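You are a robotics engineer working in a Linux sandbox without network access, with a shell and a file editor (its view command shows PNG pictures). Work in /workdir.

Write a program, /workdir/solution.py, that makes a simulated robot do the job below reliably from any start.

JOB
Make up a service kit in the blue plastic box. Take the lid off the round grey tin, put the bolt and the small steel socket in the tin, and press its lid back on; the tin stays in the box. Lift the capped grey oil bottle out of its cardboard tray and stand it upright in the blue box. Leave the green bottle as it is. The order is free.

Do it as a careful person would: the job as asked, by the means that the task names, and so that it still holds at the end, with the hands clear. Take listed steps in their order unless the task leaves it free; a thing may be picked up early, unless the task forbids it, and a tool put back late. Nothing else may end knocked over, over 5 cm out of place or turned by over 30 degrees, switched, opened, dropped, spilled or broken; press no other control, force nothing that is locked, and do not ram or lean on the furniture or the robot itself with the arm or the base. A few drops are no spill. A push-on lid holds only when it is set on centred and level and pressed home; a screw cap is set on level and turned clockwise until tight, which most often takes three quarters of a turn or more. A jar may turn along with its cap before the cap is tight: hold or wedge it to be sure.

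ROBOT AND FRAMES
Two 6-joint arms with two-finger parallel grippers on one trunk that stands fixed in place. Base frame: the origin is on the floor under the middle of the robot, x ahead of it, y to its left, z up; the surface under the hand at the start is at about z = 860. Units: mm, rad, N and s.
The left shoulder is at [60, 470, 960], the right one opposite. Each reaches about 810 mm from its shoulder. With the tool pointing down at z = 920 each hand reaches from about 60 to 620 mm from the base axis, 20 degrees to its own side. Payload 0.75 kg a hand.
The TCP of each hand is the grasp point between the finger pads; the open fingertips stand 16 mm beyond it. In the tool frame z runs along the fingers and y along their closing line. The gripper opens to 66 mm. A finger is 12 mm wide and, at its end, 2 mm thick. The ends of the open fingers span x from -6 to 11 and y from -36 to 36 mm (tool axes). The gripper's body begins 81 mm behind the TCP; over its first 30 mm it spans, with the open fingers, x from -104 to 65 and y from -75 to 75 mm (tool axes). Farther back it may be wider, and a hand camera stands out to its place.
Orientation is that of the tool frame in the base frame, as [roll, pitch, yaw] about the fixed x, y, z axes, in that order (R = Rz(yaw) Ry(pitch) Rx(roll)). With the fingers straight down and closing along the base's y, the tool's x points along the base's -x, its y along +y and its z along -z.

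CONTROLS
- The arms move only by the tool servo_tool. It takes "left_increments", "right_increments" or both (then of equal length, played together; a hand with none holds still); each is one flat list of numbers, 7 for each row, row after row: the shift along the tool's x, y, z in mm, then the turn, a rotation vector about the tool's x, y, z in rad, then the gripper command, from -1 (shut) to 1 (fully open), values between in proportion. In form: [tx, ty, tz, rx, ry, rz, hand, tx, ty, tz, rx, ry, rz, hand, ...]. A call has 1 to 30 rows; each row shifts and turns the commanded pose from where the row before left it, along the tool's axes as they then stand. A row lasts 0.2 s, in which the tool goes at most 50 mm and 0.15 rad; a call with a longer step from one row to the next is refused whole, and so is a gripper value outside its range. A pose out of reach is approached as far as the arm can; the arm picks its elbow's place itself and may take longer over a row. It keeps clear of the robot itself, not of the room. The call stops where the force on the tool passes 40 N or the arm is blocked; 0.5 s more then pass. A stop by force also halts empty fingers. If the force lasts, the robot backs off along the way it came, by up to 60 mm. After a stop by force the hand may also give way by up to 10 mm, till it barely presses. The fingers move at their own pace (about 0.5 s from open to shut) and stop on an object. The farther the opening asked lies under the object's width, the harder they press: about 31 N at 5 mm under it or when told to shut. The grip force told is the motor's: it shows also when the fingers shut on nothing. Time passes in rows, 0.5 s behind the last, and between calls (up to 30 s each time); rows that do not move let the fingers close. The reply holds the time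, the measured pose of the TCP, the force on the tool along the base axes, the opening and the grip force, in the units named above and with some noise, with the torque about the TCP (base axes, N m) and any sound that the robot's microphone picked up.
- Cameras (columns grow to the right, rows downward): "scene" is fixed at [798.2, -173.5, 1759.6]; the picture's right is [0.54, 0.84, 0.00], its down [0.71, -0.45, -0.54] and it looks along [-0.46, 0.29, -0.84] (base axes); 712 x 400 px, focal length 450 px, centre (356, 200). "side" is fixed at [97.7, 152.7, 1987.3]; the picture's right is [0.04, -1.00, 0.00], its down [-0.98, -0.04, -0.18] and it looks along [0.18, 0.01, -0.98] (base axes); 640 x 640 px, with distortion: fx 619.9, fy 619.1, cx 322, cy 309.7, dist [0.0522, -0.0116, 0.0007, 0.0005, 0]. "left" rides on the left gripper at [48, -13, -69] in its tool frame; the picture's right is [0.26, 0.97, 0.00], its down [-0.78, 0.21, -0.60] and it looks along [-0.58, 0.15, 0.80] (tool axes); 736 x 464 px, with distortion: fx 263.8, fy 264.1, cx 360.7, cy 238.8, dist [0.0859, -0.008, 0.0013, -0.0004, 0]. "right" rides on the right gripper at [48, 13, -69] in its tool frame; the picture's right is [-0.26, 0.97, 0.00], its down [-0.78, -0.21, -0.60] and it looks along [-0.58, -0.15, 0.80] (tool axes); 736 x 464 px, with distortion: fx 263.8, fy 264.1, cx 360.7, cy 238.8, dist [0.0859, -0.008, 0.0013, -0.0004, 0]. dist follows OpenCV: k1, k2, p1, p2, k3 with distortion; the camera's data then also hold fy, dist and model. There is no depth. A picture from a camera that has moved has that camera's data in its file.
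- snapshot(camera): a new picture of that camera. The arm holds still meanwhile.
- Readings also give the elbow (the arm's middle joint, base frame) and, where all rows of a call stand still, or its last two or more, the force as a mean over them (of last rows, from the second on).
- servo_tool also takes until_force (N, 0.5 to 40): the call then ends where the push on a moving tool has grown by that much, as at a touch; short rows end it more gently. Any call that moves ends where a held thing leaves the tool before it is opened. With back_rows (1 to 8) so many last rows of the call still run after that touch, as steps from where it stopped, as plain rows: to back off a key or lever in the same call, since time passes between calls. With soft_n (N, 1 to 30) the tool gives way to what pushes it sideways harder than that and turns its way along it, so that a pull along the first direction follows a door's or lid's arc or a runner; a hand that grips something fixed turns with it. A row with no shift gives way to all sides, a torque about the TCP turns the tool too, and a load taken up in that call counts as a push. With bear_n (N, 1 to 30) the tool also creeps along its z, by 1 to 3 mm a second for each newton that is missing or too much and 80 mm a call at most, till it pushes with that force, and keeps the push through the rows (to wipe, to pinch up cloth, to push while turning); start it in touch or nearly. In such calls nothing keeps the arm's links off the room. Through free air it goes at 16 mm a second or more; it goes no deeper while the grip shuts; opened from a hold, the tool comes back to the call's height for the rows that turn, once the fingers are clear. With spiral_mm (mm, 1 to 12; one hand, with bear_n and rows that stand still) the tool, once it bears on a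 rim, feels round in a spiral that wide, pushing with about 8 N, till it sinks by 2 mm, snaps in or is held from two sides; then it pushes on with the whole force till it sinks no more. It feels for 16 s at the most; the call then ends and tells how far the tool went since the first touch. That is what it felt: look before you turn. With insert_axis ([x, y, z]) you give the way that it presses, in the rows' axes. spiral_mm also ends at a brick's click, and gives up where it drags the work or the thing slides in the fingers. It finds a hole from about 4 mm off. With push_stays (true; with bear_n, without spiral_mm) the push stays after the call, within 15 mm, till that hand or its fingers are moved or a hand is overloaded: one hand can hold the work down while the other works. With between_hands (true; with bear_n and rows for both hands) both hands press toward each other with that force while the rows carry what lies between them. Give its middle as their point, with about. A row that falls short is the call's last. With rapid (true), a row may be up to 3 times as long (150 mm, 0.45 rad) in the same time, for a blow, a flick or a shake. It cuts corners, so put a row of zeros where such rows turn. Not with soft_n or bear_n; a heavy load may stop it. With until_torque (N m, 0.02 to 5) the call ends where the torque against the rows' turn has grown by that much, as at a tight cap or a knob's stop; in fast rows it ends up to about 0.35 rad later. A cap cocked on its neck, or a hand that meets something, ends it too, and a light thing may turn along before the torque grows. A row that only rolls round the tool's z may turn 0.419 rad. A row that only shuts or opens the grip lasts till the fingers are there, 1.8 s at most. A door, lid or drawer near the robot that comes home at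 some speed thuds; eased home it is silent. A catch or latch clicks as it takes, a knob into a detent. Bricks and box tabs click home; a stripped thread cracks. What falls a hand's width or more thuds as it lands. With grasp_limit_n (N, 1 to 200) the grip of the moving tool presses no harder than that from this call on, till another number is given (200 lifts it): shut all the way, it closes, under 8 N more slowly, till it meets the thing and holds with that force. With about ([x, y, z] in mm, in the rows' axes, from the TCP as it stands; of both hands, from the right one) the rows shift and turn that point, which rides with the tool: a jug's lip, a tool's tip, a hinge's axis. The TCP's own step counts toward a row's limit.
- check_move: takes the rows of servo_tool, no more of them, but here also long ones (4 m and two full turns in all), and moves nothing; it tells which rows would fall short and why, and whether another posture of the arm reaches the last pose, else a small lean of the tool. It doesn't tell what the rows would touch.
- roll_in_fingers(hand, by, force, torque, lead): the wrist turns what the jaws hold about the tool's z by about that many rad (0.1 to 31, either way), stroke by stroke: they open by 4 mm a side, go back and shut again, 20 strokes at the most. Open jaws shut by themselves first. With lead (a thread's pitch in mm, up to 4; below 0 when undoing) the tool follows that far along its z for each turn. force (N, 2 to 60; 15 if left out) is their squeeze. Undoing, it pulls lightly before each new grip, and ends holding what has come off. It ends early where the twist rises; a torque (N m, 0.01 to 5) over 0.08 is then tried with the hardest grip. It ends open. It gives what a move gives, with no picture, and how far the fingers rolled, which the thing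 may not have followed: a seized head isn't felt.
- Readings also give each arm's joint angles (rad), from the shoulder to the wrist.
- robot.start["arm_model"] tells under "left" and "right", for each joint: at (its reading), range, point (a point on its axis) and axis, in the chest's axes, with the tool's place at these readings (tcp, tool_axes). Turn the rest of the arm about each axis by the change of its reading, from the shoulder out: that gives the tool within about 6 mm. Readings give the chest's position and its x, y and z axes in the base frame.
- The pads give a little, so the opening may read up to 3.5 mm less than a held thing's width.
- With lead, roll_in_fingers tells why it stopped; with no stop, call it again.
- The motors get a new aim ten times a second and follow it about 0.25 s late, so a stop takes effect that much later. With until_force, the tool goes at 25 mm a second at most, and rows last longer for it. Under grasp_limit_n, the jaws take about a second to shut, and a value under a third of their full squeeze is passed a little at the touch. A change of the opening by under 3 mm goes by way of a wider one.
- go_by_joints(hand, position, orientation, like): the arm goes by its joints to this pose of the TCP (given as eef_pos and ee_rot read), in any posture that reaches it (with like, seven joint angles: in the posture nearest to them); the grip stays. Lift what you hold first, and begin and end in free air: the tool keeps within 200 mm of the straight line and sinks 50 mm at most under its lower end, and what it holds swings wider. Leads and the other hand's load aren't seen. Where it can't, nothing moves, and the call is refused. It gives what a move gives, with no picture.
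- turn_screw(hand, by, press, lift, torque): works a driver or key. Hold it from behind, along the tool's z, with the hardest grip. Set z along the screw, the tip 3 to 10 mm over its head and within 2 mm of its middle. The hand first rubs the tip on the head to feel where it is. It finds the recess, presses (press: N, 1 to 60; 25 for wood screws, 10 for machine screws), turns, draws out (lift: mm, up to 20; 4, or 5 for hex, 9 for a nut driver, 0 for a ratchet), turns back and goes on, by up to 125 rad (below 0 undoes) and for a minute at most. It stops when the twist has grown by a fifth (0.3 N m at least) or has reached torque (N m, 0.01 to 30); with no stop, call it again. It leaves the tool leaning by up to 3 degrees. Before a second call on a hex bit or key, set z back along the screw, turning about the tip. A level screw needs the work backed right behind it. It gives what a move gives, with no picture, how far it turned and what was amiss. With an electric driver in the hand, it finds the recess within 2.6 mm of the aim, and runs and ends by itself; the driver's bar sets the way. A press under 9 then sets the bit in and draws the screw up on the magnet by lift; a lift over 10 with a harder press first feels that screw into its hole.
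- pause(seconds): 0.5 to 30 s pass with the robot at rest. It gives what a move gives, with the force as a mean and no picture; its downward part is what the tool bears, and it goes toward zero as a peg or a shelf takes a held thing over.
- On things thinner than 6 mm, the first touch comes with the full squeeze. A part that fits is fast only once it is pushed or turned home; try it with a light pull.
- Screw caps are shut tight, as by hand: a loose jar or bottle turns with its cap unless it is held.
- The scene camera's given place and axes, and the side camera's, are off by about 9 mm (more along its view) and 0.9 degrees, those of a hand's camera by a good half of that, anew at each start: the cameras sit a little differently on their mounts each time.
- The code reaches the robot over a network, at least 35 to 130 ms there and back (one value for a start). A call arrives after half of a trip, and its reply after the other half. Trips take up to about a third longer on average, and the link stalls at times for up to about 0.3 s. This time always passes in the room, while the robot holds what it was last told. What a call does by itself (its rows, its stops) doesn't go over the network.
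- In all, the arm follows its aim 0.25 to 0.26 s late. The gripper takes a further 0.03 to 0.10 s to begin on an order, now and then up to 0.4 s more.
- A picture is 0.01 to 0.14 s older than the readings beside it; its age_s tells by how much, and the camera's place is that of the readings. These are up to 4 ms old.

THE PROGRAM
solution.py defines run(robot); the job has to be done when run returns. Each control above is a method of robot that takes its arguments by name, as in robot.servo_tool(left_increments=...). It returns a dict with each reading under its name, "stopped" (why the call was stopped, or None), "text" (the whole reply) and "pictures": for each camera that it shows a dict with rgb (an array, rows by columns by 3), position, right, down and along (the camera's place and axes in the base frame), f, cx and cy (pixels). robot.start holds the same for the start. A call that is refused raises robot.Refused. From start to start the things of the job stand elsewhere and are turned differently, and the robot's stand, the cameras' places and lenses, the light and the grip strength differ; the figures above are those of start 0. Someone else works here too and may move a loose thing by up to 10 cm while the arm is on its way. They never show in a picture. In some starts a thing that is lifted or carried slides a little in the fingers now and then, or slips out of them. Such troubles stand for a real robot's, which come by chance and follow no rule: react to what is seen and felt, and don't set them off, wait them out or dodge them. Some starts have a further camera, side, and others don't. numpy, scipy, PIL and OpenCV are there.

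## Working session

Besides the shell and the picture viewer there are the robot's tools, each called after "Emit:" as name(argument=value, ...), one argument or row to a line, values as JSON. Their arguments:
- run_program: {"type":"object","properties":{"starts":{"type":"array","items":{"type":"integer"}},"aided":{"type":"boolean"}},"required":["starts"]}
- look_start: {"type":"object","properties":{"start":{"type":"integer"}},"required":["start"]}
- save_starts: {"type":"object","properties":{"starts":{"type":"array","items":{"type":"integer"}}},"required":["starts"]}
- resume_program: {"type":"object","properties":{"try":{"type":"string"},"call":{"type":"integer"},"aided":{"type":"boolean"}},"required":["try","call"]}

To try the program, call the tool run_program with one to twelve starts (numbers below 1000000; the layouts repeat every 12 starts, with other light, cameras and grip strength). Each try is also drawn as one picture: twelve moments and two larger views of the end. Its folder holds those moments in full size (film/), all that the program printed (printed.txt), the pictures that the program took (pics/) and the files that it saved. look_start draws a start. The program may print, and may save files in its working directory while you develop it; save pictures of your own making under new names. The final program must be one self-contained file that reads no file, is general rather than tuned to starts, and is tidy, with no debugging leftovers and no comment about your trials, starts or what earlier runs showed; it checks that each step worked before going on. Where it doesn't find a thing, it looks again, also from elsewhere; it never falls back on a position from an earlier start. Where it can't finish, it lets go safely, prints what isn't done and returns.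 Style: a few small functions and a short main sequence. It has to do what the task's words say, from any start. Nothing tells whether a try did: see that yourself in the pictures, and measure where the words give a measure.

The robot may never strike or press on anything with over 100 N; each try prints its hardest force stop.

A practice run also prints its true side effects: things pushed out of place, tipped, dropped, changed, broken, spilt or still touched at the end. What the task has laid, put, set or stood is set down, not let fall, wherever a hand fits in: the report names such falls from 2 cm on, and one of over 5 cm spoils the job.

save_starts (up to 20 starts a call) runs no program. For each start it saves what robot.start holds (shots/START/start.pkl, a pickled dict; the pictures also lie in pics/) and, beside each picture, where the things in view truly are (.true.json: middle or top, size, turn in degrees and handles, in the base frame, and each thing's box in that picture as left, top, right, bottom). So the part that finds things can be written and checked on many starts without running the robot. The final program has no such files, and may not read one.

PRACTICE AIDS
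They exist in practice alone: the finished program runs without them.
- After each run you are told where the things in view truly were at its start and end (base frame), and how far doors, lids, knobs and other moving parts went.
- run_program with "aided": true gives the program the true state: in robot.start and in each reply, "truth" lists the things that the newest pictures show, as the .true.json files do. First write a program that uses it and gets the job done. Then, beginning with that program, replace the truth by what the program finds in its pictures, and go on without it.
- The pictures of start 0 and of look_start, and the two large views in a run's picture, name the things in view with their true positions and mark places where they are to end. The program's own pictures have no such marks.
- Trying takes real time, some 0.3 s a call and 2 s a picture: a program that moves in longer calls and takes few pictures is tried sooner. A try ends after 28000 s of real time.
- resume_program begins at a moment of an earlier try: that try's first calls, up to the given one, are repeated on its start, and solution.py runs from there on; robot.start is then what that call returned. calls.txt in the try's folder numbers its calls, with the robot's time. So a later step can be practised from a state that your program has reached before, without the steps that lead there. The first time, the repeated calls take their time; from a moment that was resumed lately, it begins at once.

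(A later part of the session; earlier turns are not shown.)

```bash
cd /workdir; R=$(ls -d runs/* | tail -1); python3 - $R <<'E'
import sys,re,numpy as np
for l in open(sys.argv[1]+'/dev.txt'):
    if l.startswith('move'): print('\n'+l.strip(),end=': ')
    elif 'settle' in l:
        v=[np.array(x.split(),float) for x in re.findall(r'\[(.*?)\]',l.replace('-',' -'))]; print(f'{np.linalg.norm(v[0][:2]):.1f}/{v[0][2]:.1f}/{np.linalg.norm(v[1]):.1f}',end='  ')
E
```

```text
move [ 450. -130. 1030.]: 1.3/3.4/0.4  1.6/-0.2/0.4  1.4/2.1/0.4  0.4/3.9/0.9  0.5/3.0/0.6  0.4/0.0/0.2  
move [ 450. -130. 1000.]: 1.2/-2.1/0.3  0.8/0.5/0.4  1.9/-1.4/0.2  1.0/-1.2/0.6  1.4/-2.3/0.6  1.3/-1.8/0.1  0.6/0.0/0.1  
move [ 452. -129. 1000.]: 0.4/0.9/0.1  0.4/0.1/0.0  
move [ 452. -129. 1025.]: 0.9/-1.7/0.3  2.0/-0.2/0.3  0.2/6.1/0.9  0.7/2.1/0.7  1.1/1.7/0.4  0.6/0.4/0.2  0.2/0.3/0.3  
move [ 450. -127. 1015.]: 0.5/-0.8/0.3  0.6/0.7/0.3  0.5/0.3/0.3  
move [ 450. -127.  995.]: 0.8/0.6/0.5  0.9/-0.2/0.2  1.5/0.5/0.5  1.2/0.3/0.3  0.4/-3.2/0.7  0.7/-4.5/0.7  0.6/-2.9/0.4  0.6/3.2/0.6  0.7/2.8/0.3  0.6/2.4/0.3  
move [ 270. -120. 1000.]: 0.3/-5.5/0.7  2.0/-2.9/0.7  1.6/-0.4/0.5  0.2/1.4/0.2  1.0/-0.4/0.5  1.2/-0.4/0.1  0.9/-0.6/0.1  0.8/1.1/0.3  0.6/0.1/0.2  
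move [ 270. -120.  970.]: 0.6/-2.7/0.5  0.6/-0.0/0.2  
move [ 272. -119.  970.]: 0.9/2.7/0.4  1.4/-0.2/0.2  1.8/-0.2/0.4  0.1/0.9/0.4  0.7/0.7/0.1  0.7/0.5/0.1  1.2/0.3/0.2  0.9/-0.5/0.1  0.6/-1.6/0.3  1.1/-0.8/0.2  
move [ 272. -119.  995.]: 0.9/3.6/0.4  0.7/-0.7/0.2  0.4/-3.1/0.1  0.9/-1.1/0.5  0.1/-0.8/0.1  0.1/-0.7/0.1  0.2/-0.5/0.0  
move [ 270. -117.  985.]: 0.4/-1.0/0.3  0.8/1.1/0.1  1.0/0.9/0.4  0.9/0.9/0.4  1.2/0.6/0.1  1.0/-0.0/0.2  0.3/0.1/0.1  
move [ 270. -117.  965.]: 0.4/-1.2/0.2  0.6/0.7/0.4  1.6/1.1/0.5  1.8/1.0/0.5  0.8/0.2/0.1  1.3/-0.1/0.1  1.0/-0.4/0.4  0.4/-0.2/0.3  
move [ 400. -200. 1030.]: 0.7/-0.2/0.3  
move [ 400. -200. 1000.]: 2.5/-1.5/0.1  0.3/2.6/0.2  0.9/2.6/0.5  0.4/0.5/0.4  
move [ 402. -199. 1000.]: 1.4/-1.5/0.2  0.1/-0.9/0.4  0.9/0.6/0.2  0.7/0.7/0.4  1.1/0.6/0.3  1.4/1.6/0.4  1.3/1.1/0.3  0.9/-0.2/0.1  0.8/-0.3/0.3  0.7/-0.9/0.2  
move [ 402. -199. 1025.]: 0.9/2.1/0.3  0.7/0.2/0.3  0.5/-0.8/0.3  1.7/-2.5/0.6  0.7/-0.9/0.1  1.0/-0.8/0.2  1.0/-0.8/0.1  1.8/-0.6/0.5  1.2/0.4/0.5  0.8/-0.3/0.3  
move [ 400. -197. 1015.]: 1.5/-2.3/0.5  0.4/1.1/0.1  0.8/1.2/0.2  0.4/0.1/0.2  
move [ 400. -197.  995.]: 1.1/-0.9/0.2  0.3/1.8/0.3  1.1/1.9/0.3  1.0/0.8/0.5  0.8/-0.6/0.1  1.0/-1.1/0.4  0.7/-1.3/0.2  1.4/-1.4/0.4  1.0/1.3/0.1  1.6/1.0/0.5  
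```

```bash
cd /workdir; ls; ls src dev runs; cat src/10_head.py src/20_view.py
```

```text
__pycache__
dev
pics
runs
shots
solution.py
src
start0
tab.py
v
dev:
a1.py
a2.py
base.py
cam.py
devlog.py
e1.py
e2.py
e3.py
e4.py
e5.py
e6.py
e7.py
ecommon.py
err.pkl
err.py
err2.py
err3.py
fing.py
holes.py
mk.sh
mont.py
t1.py

runs:
002_start0
003_start0
004_start0
004_start1
004_start2
005_start0
006_start0
007_start0
007_start3
008_start0

src:
10_head.py
20_view.py
30_arm.py
"""Make up the service kit: bolt and socket into the tin, lid back on, oil bottle into the box.

Each arm calibrates itself on the bench's grid of holes, so that pictures and moves share one
frame. Things are found by fitting their known shapes to the pictures. Units: mm, rad, N.
"""
import itertools

import cv2
import numpy as np
from scipy import ndimage
from scipy.spatial.transform import Rotation

BENCH = 860.0
HOLE_PITCH = 101.6
UP = np.array([0.0, 0.0, 1.0])


class Trouble(Exception):
    """A step could not be done."""


# ---------------------------------------------------------------- geometry

def turn(vector):
    return cv2.Rodrigues(np.asarray(vector, float))[0]


def rotvec(matrix):
    return Rotation.from_matrix(matrix).as_rotvec()


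def length(vector):
    return np.linalg.norm(vector, axis=-1)


def unit(vector):
    return vector / length(vector)[..., None]


def toward(angle):
    return np.array([np.cos(angle), np.sin(angle), 0.0])


def bearing(vector):
    return np.arctan2(vector[1], vector[0])


def wrapped(angle, period=2 * np.pi):
    return (angle + period / 2) % period - period / 2


def lattice(*axes):
    return np.stack(np.meshgrid(*axes, indexing="ij"), -1)


def at_height(place, z):
    return np.array([place[0], place[1], z], float)


def attitude(heading, lean=0.0, lean_to=None):
    """Tool axes: fingers down, camera facing `heading`, fingertips leaning toward `lean_to`."""
    side = np.cross(toward(heading if lean_to is None else lean_to), UP)
    return turn(lean * side) @ turn(heading * UP) @ np.diag([-1.0, 1.0, -1.0])


def slopes(function, x, steps):
    """A function's value and its Jacobian by finite differences."""
    value = function(x)
    return value, np.stack([(function(x + d) - value) / d.sum() for d in np.diag(steps)], -1)


# ---------------------------------------------------------------- pictures

class View:
    """A picture with the place, axes and lens of its camera."""

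    def __init__(self, picture):
        self.rgb = np.ascontiguousarray(picture["rgb"][..., :3], np.uint8)
        self.place = np.array(picture["position"], float)
        self.axes = turn(rotvec(np.transpose([picture[k] for k in ("right", "down", "along")])))
        self.focal = np.array([picture["f"], picture.get("fy", picture["f"])], float)
        self.centre = np.array([picture["cx"], picture["cy"]], float)
        self.lens = np.array(picture.get("dist", np.zeros(5)), float)
        self.grey = cv2.cvtColor(self.rgb, cv2.COLOR_RGB2GRAY).astype(np.float32)

    def project(self, points):
        local = (points - self.place) @ self.axes
        x, y = (local[..., i] / np.maximum(local[..., 2], 1e-3) for i in (0, 1))
        k1, k2, p1, p2, k3 = self.lens
        r2 = np.minimum(x * x + y * y, 4)
        gain = 1 + r2 * (k1 + r2 * (k2 + r2 * k3)) + 2 * (p1 * y.clip(-2, 2) + p2 * x.clip(-2, 2))
        return np.stack([x * gain + p2 * r2, y * gain + p1 * r2], -1) * self.focal + self.centre

    def rays(self, pixels):
        flat = ((np.asarray(pixels, float) - self.centre) / self.focal).reshape(-1, 1, 2)
        flat = cv2.undistortPointsIter(flat, np.eye(3), self.lens, None, None, (3, 20, 1e-8))[:, 0]
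        return unit(np.c_[flat, np.ones(len(flat))]) @ self.axes.T

    def on_level(self, pixels, z):
        """Where the rays of these pixels meet the level z."""
        rays = self.rays(pixels)
        return self.place + rays * ((z - self.place[2]) / np.minimum(rays[:, 2], -1e-3))[:, None]


def sample(image, pixels, outside=np.nan):
    return ndimage.map_coordinates(image, [pixels[..., 1], pixels[..., 0]], order=1, cval=outside)


def find_holes(view):
    """The pixels of the small round dark spots on the bench."""
    grey = cv2.GaussianBlur(view.grey, (0, 0), 0.7)
    ground = cv2.morphologyEx(grey, cv2.MORPH_CLOSE, np.ones((31, 31), np.uint8))
    shade = grey / np.maximum(ground, 1)
    labels, _ = ndimage.label((shade < 0.66) & (ground > 60))
    holes = []
    for index, (rows, columns) in enumerate(ndimage.find_objects(labels), 1):
        y, x = np.nonzero(labels[rows, columns] == index)
        around = shade[max(rows.start - 3, 0):rows.stop + 3, max(columns.start - 3, 0):columns.stop + 3]
        if not 2 < len(x) < 900 or around.shape != (y.max() + 7, x.max() + 7):
            continue
        if min(around[[0, -1]].min(), around[:, [0, -1]].min()) < 0.7:
            continue
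        pixel = np.average([x, y], 1, 1 - around[y + 3, x + 3]) + [columns.start, rows.start]
        spot = view.on_level(pixel + [[0, 0], [1, 0], [0, 1]], BENCH)[:, :2]
        scale = spot[1:] - spot[0]
        narrow, wide = 4 * np.sqrt(np.linalg.eigvalsh(scale.T @ (np.cov(x, y) + np.eye(2) / 12) @ scale))
        if 3 < narrow and wide < min(11, 1.8 * narrow):
            holes.append(pixel)
    return np.reshape(holes, (-1, 2))


def guess_grid(view, holes):
    """Lay the holes on the bench, turning the camera so that they best form the square grid.

    Gives their places, and the place of one node of that grid.
    """
    tilt = np.radians(np.arange(-10, 10.1, 0.6))
    turns = Rotation.from_rotvec(lattice(tilt, tilt, tilt).reshape(-1, 3)).as_matrix()
    rays = view.rays(holes) @ turns.transpose(0, 2, 1)
    spots = view.place[:2] + rays[..., :2] * (BENCH - view.place[2]) / np.minimum(rays[..., 2:], -0.05)
    waves = np.exp(2j * np.pi * spots / HOLE_PITCH).sum(1)
    best = np.abs(waves).sum(1).argmax()
    return spots[best], np.angle(waves[best]) * HOLE_PITCH / (2 * np.pi)


def robust_update(misses, mean, cov, noise, start=None):
    """Bayes update of a Gaussian by the residuals `misses(x)`, of which some may be outliers.

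    Gives the new mean and covariance, and the residuals that are left.
    """
    x = mean if start is None else start
    prior = np.linalg.inv(cov)
    for width in noise * np.array([30, 10, 4, 2, 2]):
        miss, jacobian = slopes(misses, x, 1e-3 * np.sqrt(np.diag(cov)))
        weight = 1 / (1 + (miss * miss).sum(1) / width ** 2) ** 2 / (width / 2) ** 2
        information = prior + np.einsum("n,nki,nkj->ij", weight, jacobian, jacobian)
        pull = prior @ (mean - x) - np.einsum("n,nki,nk->i", weight, jacobian, miss)
        x = x + np.linalg.solve(information, pull)
    return x, np.linalg.inv(information), length(misses(x))


def fit_outline(looks, outline, guess, spread, reaches):
    """Move a shape till its outline lies where each look's image falls most steeply.

    `looks` are (view, image) pairs; `outline(view, x)` gives pixels and outward normals.
    Gives the shape's parameters and the share of its visible outline that was met.
    """
    x = guess = np.array(guess, float)
    for reach in reaches:
        steps = np.arange(-reach - 1, reach + 1.1, 0.25)
        edges = []
        for view, image in looks:
            pixels, normals = outline(view, x)
            profile = sample(image, pixels[:, None] + steps[:, None] * normals[:, None])
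            fall = np.nan_to_num(profile[:, :-8] - profile[:, 8:])
            clear = fall.max(1) > max(0.25 * np.percentile(fall.max(1), 80), 1e-3)
            edge = pixels + normals * steps[4 + fall.argmax(1), None]
            edges.append((view, edge[clear], normals[clear], clear, np.isfinite(profile).all(1).sum()))

        def misses(x):
            return np.concatenate([((outline(view, x)[0][clear] - edge) * normals).sum(1, keepdims=True)
                                   for view, edge, normals, clear, _ in edges])

        x, _, left = robust_update(misses, guess, np.diag(np.square(spread)), max(0.4, reach / 8), x)
    return x, (left < 1).sum() / max(sum(e[-1] for e in edges), 30)
```

```bash
cd /workdir; cat src/30_arm.py; cat dev/mk.sh dev/devlog.py dev/ecommon.py dev/cam.py dev/mont.py
```

```text
# ---------------------------------------------------------------- arms

JOINTS = [0, 1, 3, 4, 5, 6]
OPEN = 66.0
FINGERTIP = 16.0
FINGER_EDGE = np.array([[10.4, 11.0, -8], [5.7, 0.4, 16], [-4.5, 0.2, 16], [-12.2, 2.0, -8]])
PAD_MIDDLE = np.array([2.3, 0.0, 0.0])
PLAY = np.array([0.002, 0.015, 0.006, 0.0025, 0.004, 0.0025])  # how far friction holds each joint back
# An arm's errors: joint zeros, shift and tilt of its foot, shift of the pads, turn of the camera,
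# and last a shift and a turn that hold for one picture only.
ARM_ERRORS = np.repeat([0.05, 12, 0.003, 1.2, 0.005, 0.3, 0.001], [6, 3, 3, 3, 3, 3, 3])


def finger_outline(view, mount):
    """The edges of the open fingers, for a camera shifted and turned on its mount (tool frame)."""
    shares = np.linspace(0.12, 0.88, 12)[:, None, None]
    sides = [(FINGER_EDGE + [0, OPEN / 2, 0]) * [1, side, 1] for side in (1, -1)]
    starts, ends = np.vstack([sides[0][:-1], sides[1][1:]]), np.vstack([sides[0][1:], sides[1][:-1]])
    here, ahead = (view.project(view.place + (starts + s * (ends - starts) - view.place - mount[:3])
                                @ turn(mount[3:])).reshape(-1, 2) for s in (shares, shares + 0.01))
    return here, unit(ahead - here) @ [[0, 1], [-1, 0]]


class Arm:
    """One arm with its gripper and camera, moved by the true pose of the middle of its pads."""

    def __init__(self, robot, side):
        self.robot, self.side = robot, side
        self.model = {key: np.array(value, float) for key, value in robot.start["arm_model"][side].items()}
        self.chest = np.array(robot.start["chest position"], float)
        self.shoulder = self.chest + self.model["point"][1]
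        self.errors, self.doubt = np.zeros(len(ARM_ERRORS)), np.diag(ARM_ERRORS ** 2)
        self.grid = None
        self.opening = OPEN
        self.note(robot.start)
        self.aim, self.ordered = self.read, self.joints
        self.play, self.sag = np.zeros(6), np.zeros(6)
        view = View(robot.start["pictures"][side])
        self.stated_mount = (view.place - self.read[0]) @ self.read[1], self.read[1].T @ view.axes
        self.mount = self.stated_mount

    def note(self, reply):
        def get(name):
            return np.array(reply[f"{self.side}_{name}"], float)

        self.read = get("eef_pos"), Rotation.from_euler("xyz", get("ee_rot")).as_matrix()
        self.force, self.width = get("wrist_force"), float(get("width"))
        self.joints = get("joint angles")[JOINTS]

    # ---- kinematics

    def chain(self, joints):
        """The tool's place and axes at these joint angles, and each joint's place and axis."""
        axes, shift, pivots, hinges = np.eye(3), self.chest, [], []
        for index, angle in zip(JOINTS, joints):
            point, hinge = self.model["point"][index], unit(self.model["axis"][index])
            pivots.append(shift + axes @ point)
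            hinges.append(axes @ hinge)
            axes = axes @ turn(hinge * (angle - self.model["at"][index]))
            shift = pivots[-1] - axes @ point
        return (shift + axes @ self.model["tcp"], axes @ self.model["tool_axes"].T,
                np.array(pivots), np.array(hinges))

    def corrected(self, read, joints, errors):
        """The true pose that belongs to a pose as read."""
        place, axes = self.chain(joints)[:2]
        true_place, true_axes = self.chain(joints + errors[:6])[:2]
        tilt = turn(errors[9:12] + errors[21:24])
        axes = tilt @ true_axes @ axes.T @ read[1]
        place = read[0] + true_place - place + errors[6:9] + errors[18:21]
        place = place + np.cross(errors[9:12], place - self.shoulder)
        return place + axes @ (PAD_MIDDLE + errors[12:15]), axes

    @property
    def pose(self):
        return self.corrected(self.read, self.joints, self.errors)

    def solve(self, place, axes):
        """The joint readings that put the pads in this pose, or None where it is out of reach."""
        joints = self.model["at"][JOINTS].copy()
        _, _, pivots, hinges = self.chain(joints)
        swing = bearing(place - self.shoulder) - bearing(pivots[-1] - self.shoulder)
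        joints[0] += wrapped(swing) * np.sign(hinges[0, 2])
        for _ in range(40):
            tool, tool_axes, pivots, hinges = self.chain(joints)
            now, now_axes = self.corrected((tool, tool_axes), joints, self.errors)
            miss = np.r_[place - now, 200 * rotvec(axes @ now_axes.T)]
            if length(miss) < 0.05:
                joints = wrapped(joints)
                low, high = self.model["range"][JOINTS].T
                margin = [0.1, 0.1, 0.3, 0.1, 0.08, 0.3]
                return joints if (np.minimum(joints - low, high - joints) > margin).all() else None
            jacobian = np.c_[np.cross(hinges, now - pivots), 200 * hinges].T
            step = np.linalg.solve(jacobian.T @ jacobian + 25 * np.eye(6), jacobian.T @ miss)
            joints += step / max(1, 2 * np.abs(step).max())
        return None

    # ---- calibration

    def calibrate_mount(self, pictures):
        """Find where the camera sits from how it sees the open fingers."""
        view = View(pictures[0])
        view.place, view.axes = self.stated_mount
        brightness = np.median([p["rgb"].max(2) for p in pictures], 0).astype(np.float32)
        dark = cv2.GaussianBlur(130 - np.minimum(brightness, 130), (0, 0), 0.8)

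        def contrast(shift):
            pixels, normals = finger_outline(view, np.r_[shift, 0, 0, 0])
            return np.minimum(sample(dark, pixels - 3 * normals, 0) - sample(dark, pixels + 3 * normals, 0), 50).sum()

        span = np.arange(-17.0, 17.1, 2)
        shift = max(lattice(span, span, 1.5 * span[2:-2]).reshape(-1, 3), key=contrast)
        mount, share = fit_outline([(view, dark)], finger_outline, np.r_[shift, 0, 0, 0],
                                   [10] * 3 + [0.005] * 3, (8, 4, 2))
        if share < 0.5:
            raise Trouble(f"the {self.side} camera does not show its fingers")
        self.mount = view.place + mount[:3], turn(mount[3:]) @ view.axes

    def register(self, picture, joints, loaded=False):
        """Learn the arm's errors from the holes in a picture, and give it its true camera pose."""
        view = View(picture)
        axes = view.axes @ self.stated_mount[1].T
        read = view.place - axes @ self.stated_mount[0], axes

        def place_camera(errors):
            place, axes = self.corrected(read, joints, errors)
            axes = axes @ turn(errors[15:18])
            view.place, view.axes = place + axes @ self.mount[0], axes @ self.mount[1]
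            return view

        self.errors[18:] = self.doubt[18:] = self.doubt[:, 18:] = 0
        self.doubt[18:, 18:] = np.diag(ARM_ERRORS[18:] * (15 if loaded else 1)) ** 2
        holes = find_holes(place_camera(self.errors))
        lost = self.doubt[0, 0] == ARM_ERRORS[0] ** 2
        if len(holes) < (6 if lost else 1):
            return view
        spots, node = guess_grid(view, holes) if lost else (view.on_level(holes, BENCH)[:, :2], self.grid)
        grid = node if self.grid is None else self.grid
        spots = spots + wrapped(grid - node, HOLE_PITCH)
        off = wrapped(spots - grid, HOLE_PITCH)
        near = length(off) < 22
        nodes = np.c_[spots - off, np.full(len(off), BENCH)][near]
        if near.any():
            errors, doubt, left = robust_update(lambda e: place_camera(e).project(nodes) - holes[near],
                                                self.errors, self.doubt, 0.6 if lost else 0.3)
            view.holes = (left < 1).sum(), len(holes)
            if (left < 1).sum() >= max(6 if lost else 1, len(left) / 2):
                self.errors, self.doubt, self.grid = errors, doubt, grid
        return place_camera(self.errors)

    def look(self, loaded=False):
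        picture = self.robot.snapshot(camera=self.side)["pictures"][self.side]
        return self.register(picture, self.joints, loaded)

    # ---- motion

    def send(self, aims):
        """Command these poses row by row; give why the arm was stopped, if it was."""
        for first in range(0, len(aims), 30):
            rows = []
            for place, axes in aims[first:first + 30]:
                rows += [*(place - self.aim[0]) @ self.aim[1], *rotvec(self.aim[1].T @ axes),
                         2 * self.opening / OPEN - 1]
                self.aim = place, axes
            reply = self.robot.servo_tool(**{f"{self.side}_increments": [float(x) for x in rows]})
            self.note(reply)
            self.reply = reply  # DEV
            if reply.get("heard") or reply["stopped"]: log('   heard', reply.get("heard"), reply["stopped"], reply["time_s"])  # DEV
            if reply["stopped"]:
                self.aim, self.ordered = self.read, self.joints
                self.play, self.sag = np.zeros(6), np.zeros(6)
                return reply["stopped"]
        return None

    def drive(self, joints, pace, free=True):
        """Steer for these joint readings along a straight line, at `pace` mm a row at most.

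        The order leads each joint by its sag and by the play that its friction has to take up.
        In `free` air, what the joints still lack is put down to sag.
        """
        play = np.clip(self.play + 20 * (joints - self.joints), -PLAY, PLAY)
        self.ordered = joints + self.sag + play
        (start, start_axes), (place, axes) = self.aim, self.chain(self.ordered)[:2]
        twist = rotvec(axes @ start_axes.T)
        count = int(1 + 1.5 * max(length(place - start) / pace, length(twist) / min(0.14, pace / 200)))
        shares = np.arange(1, count + 1) / count
        stopped = self.send([(start + s * (place - start), turn(s * twist) @ start_axes)
                             for s in shares ** 2 * (3 - 2 * shares)])
        if not stopped:
            lag = self.ordered - self.joints
            self.play = np.clip(lag - self.sag, -PLAY, PLAY)
            self.sag = np.clip(lag - self.play, -0.08, 0.08) if free else self.sag
        return stopped

    def move(self, place, axes, pace=45, within=None):
        """Go straight to a pose; with `within`, work off friction and sag till it is that near."""
        joints = self.solve(place, axes)
        if joints is None:
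            raise Trouble(f"the {self.side} hand cannot reach {np.round(place)}")
        stops = [joints] if abs(joints[5] - self.joints[5]) < 2.2 else [(joints + self.joints) / 2, joints]
        if any(self.drive(stop, pace) for stop in stops):
            raise Trouble(f"the {self.side} arm met something on its way")
        for _ in range(10 if within else 0):
            now, now_axes = self.pose
            miss = np.r_[place - now, 70 * rotvec(axes @ now_axes.T)]
            log('      settle', miss[:3], np.degrees(miss[3:] / 70), 1000 * self.sag)  # DEV
            if length(miss[:3]) < within and length(miss[3:]) < within or length(miss[:3]) > 30:
                break
            _, _, pivots, hinges = self.chain(self.joints)
            jacobian = np.c_[np.cross(hinges, now - pivots), 70 * hinges].T
            step = np.linalg.solve(jacobian.T @ jacobian + np.diag((3000 * PLAY) ** 2), jacobian.T @ miss)
            step[length(jacobian.T) * np.abs(step) < 0.3 * within] = 0
            self.drive(self.joints + step, 10)

    def grip(self, opening):
        self.opening = opening
        self.send([self.aim] * 3)
        return self.width

#!/bin/bash
cd /workdir; cat src/*.py dev/devlog.py dev/ecommon.py dev/$1 > solution.py; python3 -m py_compile solution.py
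import pickle, time
np.set_printoptions(precision=1, suppress=True, linewidth=200)
_LOG=[None]
def log(*a):
    if _LOG[0] is None: _LOG[0]=open('dev.txt','w')
    print(*a,file=_LOG[0],flush=True)
def truth(o,name,size=None):
    T=o['truth']; T=T['things'] if isinstance(T,dict) else T
    for t in T:
        if t['name']==name and (size is None or abs(t['size'][0]-size)<8): return t
def tr(robot,tag=''):
    o=robot.snapshot(camera='scene')
    log('TRUTH',tag,[(t['name'],t['centre'],t['tilt'],t['yaw']) for t in (truth(o,'bolt tin'),truth(o,'lid',91),truth(o,'bolt'),truth(o,'socket'),truth(o,'slideway oil bottle')) if t])
    return o
def boot(robot):
    A=Arm(robot,'right'); B=Arm(robot,'left')
    for a in (A,B):
        a.grid=A.grid
        p=robot.start['pictures'][a.side]; a.calibrate_mount([p]); a.register(p,a.joints)
    return A,B
def knob(v,near):
    r,g,b=v.rgb.astype(np.float32).transpose(2,0,1); m=((r-b)/(r+b+1)>0.17)&(r>90)
    lab,n=ndimage.label(m); u=v.project(near); best=min(range(1,n+1),key=lambda i: length(np.array(ndimage.center_of_mass(lab==i))[::-1]-u)+1000*((lab==i).sum()<60))
    y,x=np.nonzero(lab==best); return v.on_level(np.c_[x,y],near[2]).mean(0)
import numpy as np, cv2, pickle, json
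from scipy.spatial.transform import Rotation as Rot
np.set_printoptions(precision=1, suppress=True, linewidth=160)
class Cam:
    def __init__(s,p):
        s.rgb=p['rgb']; s.p=np.array(p['position'],float)
        s.R=Rot.from_matrix(np.array([p['right'],p['down'],p['along']]).T).as_matrix()
        s.K=np.array([[p['f'],0,p['cx']],[0,p.get('fy',p['f']),p['cy']],[0,0,1.]]); s.D=np.array(p.get('dist',np.zeros(5)),float)
    def proj(s,P):
        P=np.asarray(P,float); q=(P-s.p)@s.R; z=np.maximum(q[...,2],1e-3); x=q[...,0]/z; y=q[...,1]/z
        r2=x*x+y*y; k1,k2,p1,p2,k3=s.D; r2c=np.minimum(r2,4); f=1+k1*r2c+k2*r2c**2+k3*r2c**3
        u=x*f+2*p1*x*y+p2*(r2c+2*x*x); v=y*f+p1*(r2c+2*y*y)+2*p2*x*y
        return np.stack([s.K[0,0]*u+s.K[0,2],s.K[1,1]*v+s.K[1,2]],-1)
    def rays(s,uv):
        n=cv2.undistortPointsIter(np.asarray(uv,float).reshape(-1,1,2),s.K,s.D,None,None,(3,30,1e-9)).reshape(-1,2)
        d=np.c_[n,np.ones(len(n))]@s.R.T
        return d/np.linalg.norm(d,axis=1,keepdims=True)
    def plane(s,uv,z):
        d=s.rays(uv); return s.p+d*((z-s.p[2])/d[:,2])[:,None]
    def ortho(s,z,x0,x1,y0,y1,res=1.0):
        X,Y=np.meshgrid(np.arange(x1,x0,-res),np.arange(y1,y0,-res),indexing='ij')
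        uv=s.proj(np.stack([X,Y,np.full_like(X,z)],-1)).astype(np.float32)
        return cv2.remap(s.rgb,uv[...,0],uv[...,1],cv2.INTER_LINEAR)
def start(n): return pickle.load(open(f'/workdir/shots/{n}/start.pkl','rb'))
def bgr(i): return np.ascontiguousarray(i[...,::-1])
import cv2,numpy as np,sys
def mont(ims,out,cols=3,w=640):
    ims=[cv2.imread(i) if isinstance(i,str) else i for i in ims]
    h=int(w*ims[0].shape[0]/ims[0].shape[1])
    t=[]
    for k,i in enumerate(ims):
        s=min(w/i.shape[1],h/i.shape[0]); j=cv2.resize(i,None,fx=s,fy=s,interpolation=cv2.INTER_AREA if s<1 else cv2.INTER_CUBIC)
        c=np.zeros((h,w,3),np.uint8); c[:min(h,j.shape[0]),:min(w,j.shape[1])]=j[:h,:w]; cv2.putText(c,str(k),(3,16),0,0.6,(0,255,255),2); t.append(c)
    while len(t)%cols: t.append(np.zeros_like(t[0]))
    cv2.imwrite(out,np.vstack([np.hstack(t[i:i+cols]) for i in range(0,len(t),cols)]))
if __name__=='__main__':
    mont(sys.argv[3:],'/workdir/v/m.png',int(sys.argv[1]),int(sys.argv[2]))
```

```bash
cd /workdir; python3 dev/mont.py 3 600 $(for i in 0 1 2 3 4 5 6 7 8 9 10 11; do ls shots/$i/pics/*side.png; done); ls shots/0/pics; python3 -c "
import json
T=json.load(open('shots/0/pics/000_side.true.json'))
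T=T['things'] if isinstance(T,dict) else T
for t in T: print(t)
"
```

```text
000_left.json
000_left.png
000_left.true.json
000_right.json
000_right.png
000_right.true.json
000_scene.json
000_scene.png
000_scene.true.json
000_side.json
000_side.png
000_side.true.json
{'name': 'bolt tin', 'centre': [450.0, -130.0, 899.0], 'size': [86.0, 86.0, 70.0], 'yaw': -90.0, 'tilt': 0, 'foot_top_z': [864.0, 934.0], 'box': [459, 234, 501, 273]}
{'name': 'bolt', 'centre': [275.0, -54.0, 869.0], 'size': [58.0, 20.0, 17.0], 'yaw': -31.0, 'tilt': 0, 'foot_top_z': [860.0, 877.0], 'box': [428, 327, 451, 356]}
{'name': 'socket', 'centre': [259.0, 136.0, 874.0], 'size': [19.0, 18.0, 28.0], 'yaw': -120.0, 'tilt': 0, 'foot_top_z': [860.0, 888.0], 'box': [332, 339, 342, 351]}
{'name': 'slideway oil bottle', 'centre': [443.0, 230.0, 974.0], 'size': [117.0, 58.0, 223.0], 'yaw': -92.0, 'tilt': 0, 'foot_top_z': [863.0, 1086.0], 'box': [250, 202, 322, 262]}
{'name': 'box', 'top': [450.0, -70.0, 864.0], 'size': [265.0, 165.0], 'yaw': -90.0}
{'name': 'coolant bottle', 'centre': [464.0, 490.0, 974.0], 'size': [117.0, 58.0, 223.0], 'yaw': -131.0, 'tilt': 0, 'foot_top_z': [863.0, 1086.0], 'box': [97, 173, 181, 257]}
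{'name': 'lid', 'centre': [443.0, 230.0, 1078.0], 'size': [40.0, 40.0, 22.0], 'yaw': -92.0, 'tilt': 0, 'foot_top_z': [1067.0, 1089.0], 'box': [270, 194, 297, 221]}
{'name': 'lid', 'centre': [450.0, -130.0, 942.0], 'size': [91.0, 91.0, 44.0], 'yaw': -90.0, 'tilt': 0, 'foot_top_z': [920.0, 964.0], 'handles': [[450.0, -130.0, 959.0]], 'box': [465, 215, 518, 266]}
{'name': 'parts box', 'centre': [450.0, -70.0, 897.0], 'size': [300.0, 200.0, 75.0], 'yaw': -90.0, 'tilt': 0, 'foot_top_z': [860.0, 935.0], 'box': [372, 182, 545, 297]}
{'name': 'spare cardboard tray', 'centre': [430.0, 340.0, 886.0], 'size': [206.0, 459.0, 52.0], 'yaw': 0.0, 'tilt': 0, 'foot_top_z': [860.0, 912.0], 'box': [95, 186, 356, 306]}
{'name': 'inspection card', 'centre': [595.0, -190.0, 860.0], 'size': [127.0, 76.0, 1.0], 'yaw': -86.0, 'tilt': 0, 'foot_top_z': [860.0, 861.0], 'box': [477, 161, 548, 198]}
{'name': 'lid', 'centre': [464.0, 490.0, 1078.0], 'size': [40.0, 40.0, 22.0], 'yaw': -131.0, 'tilt': 0, 'foot_top_z': [1067.0, 1089.0], 'box': [101, 173, 131, 202]}
```

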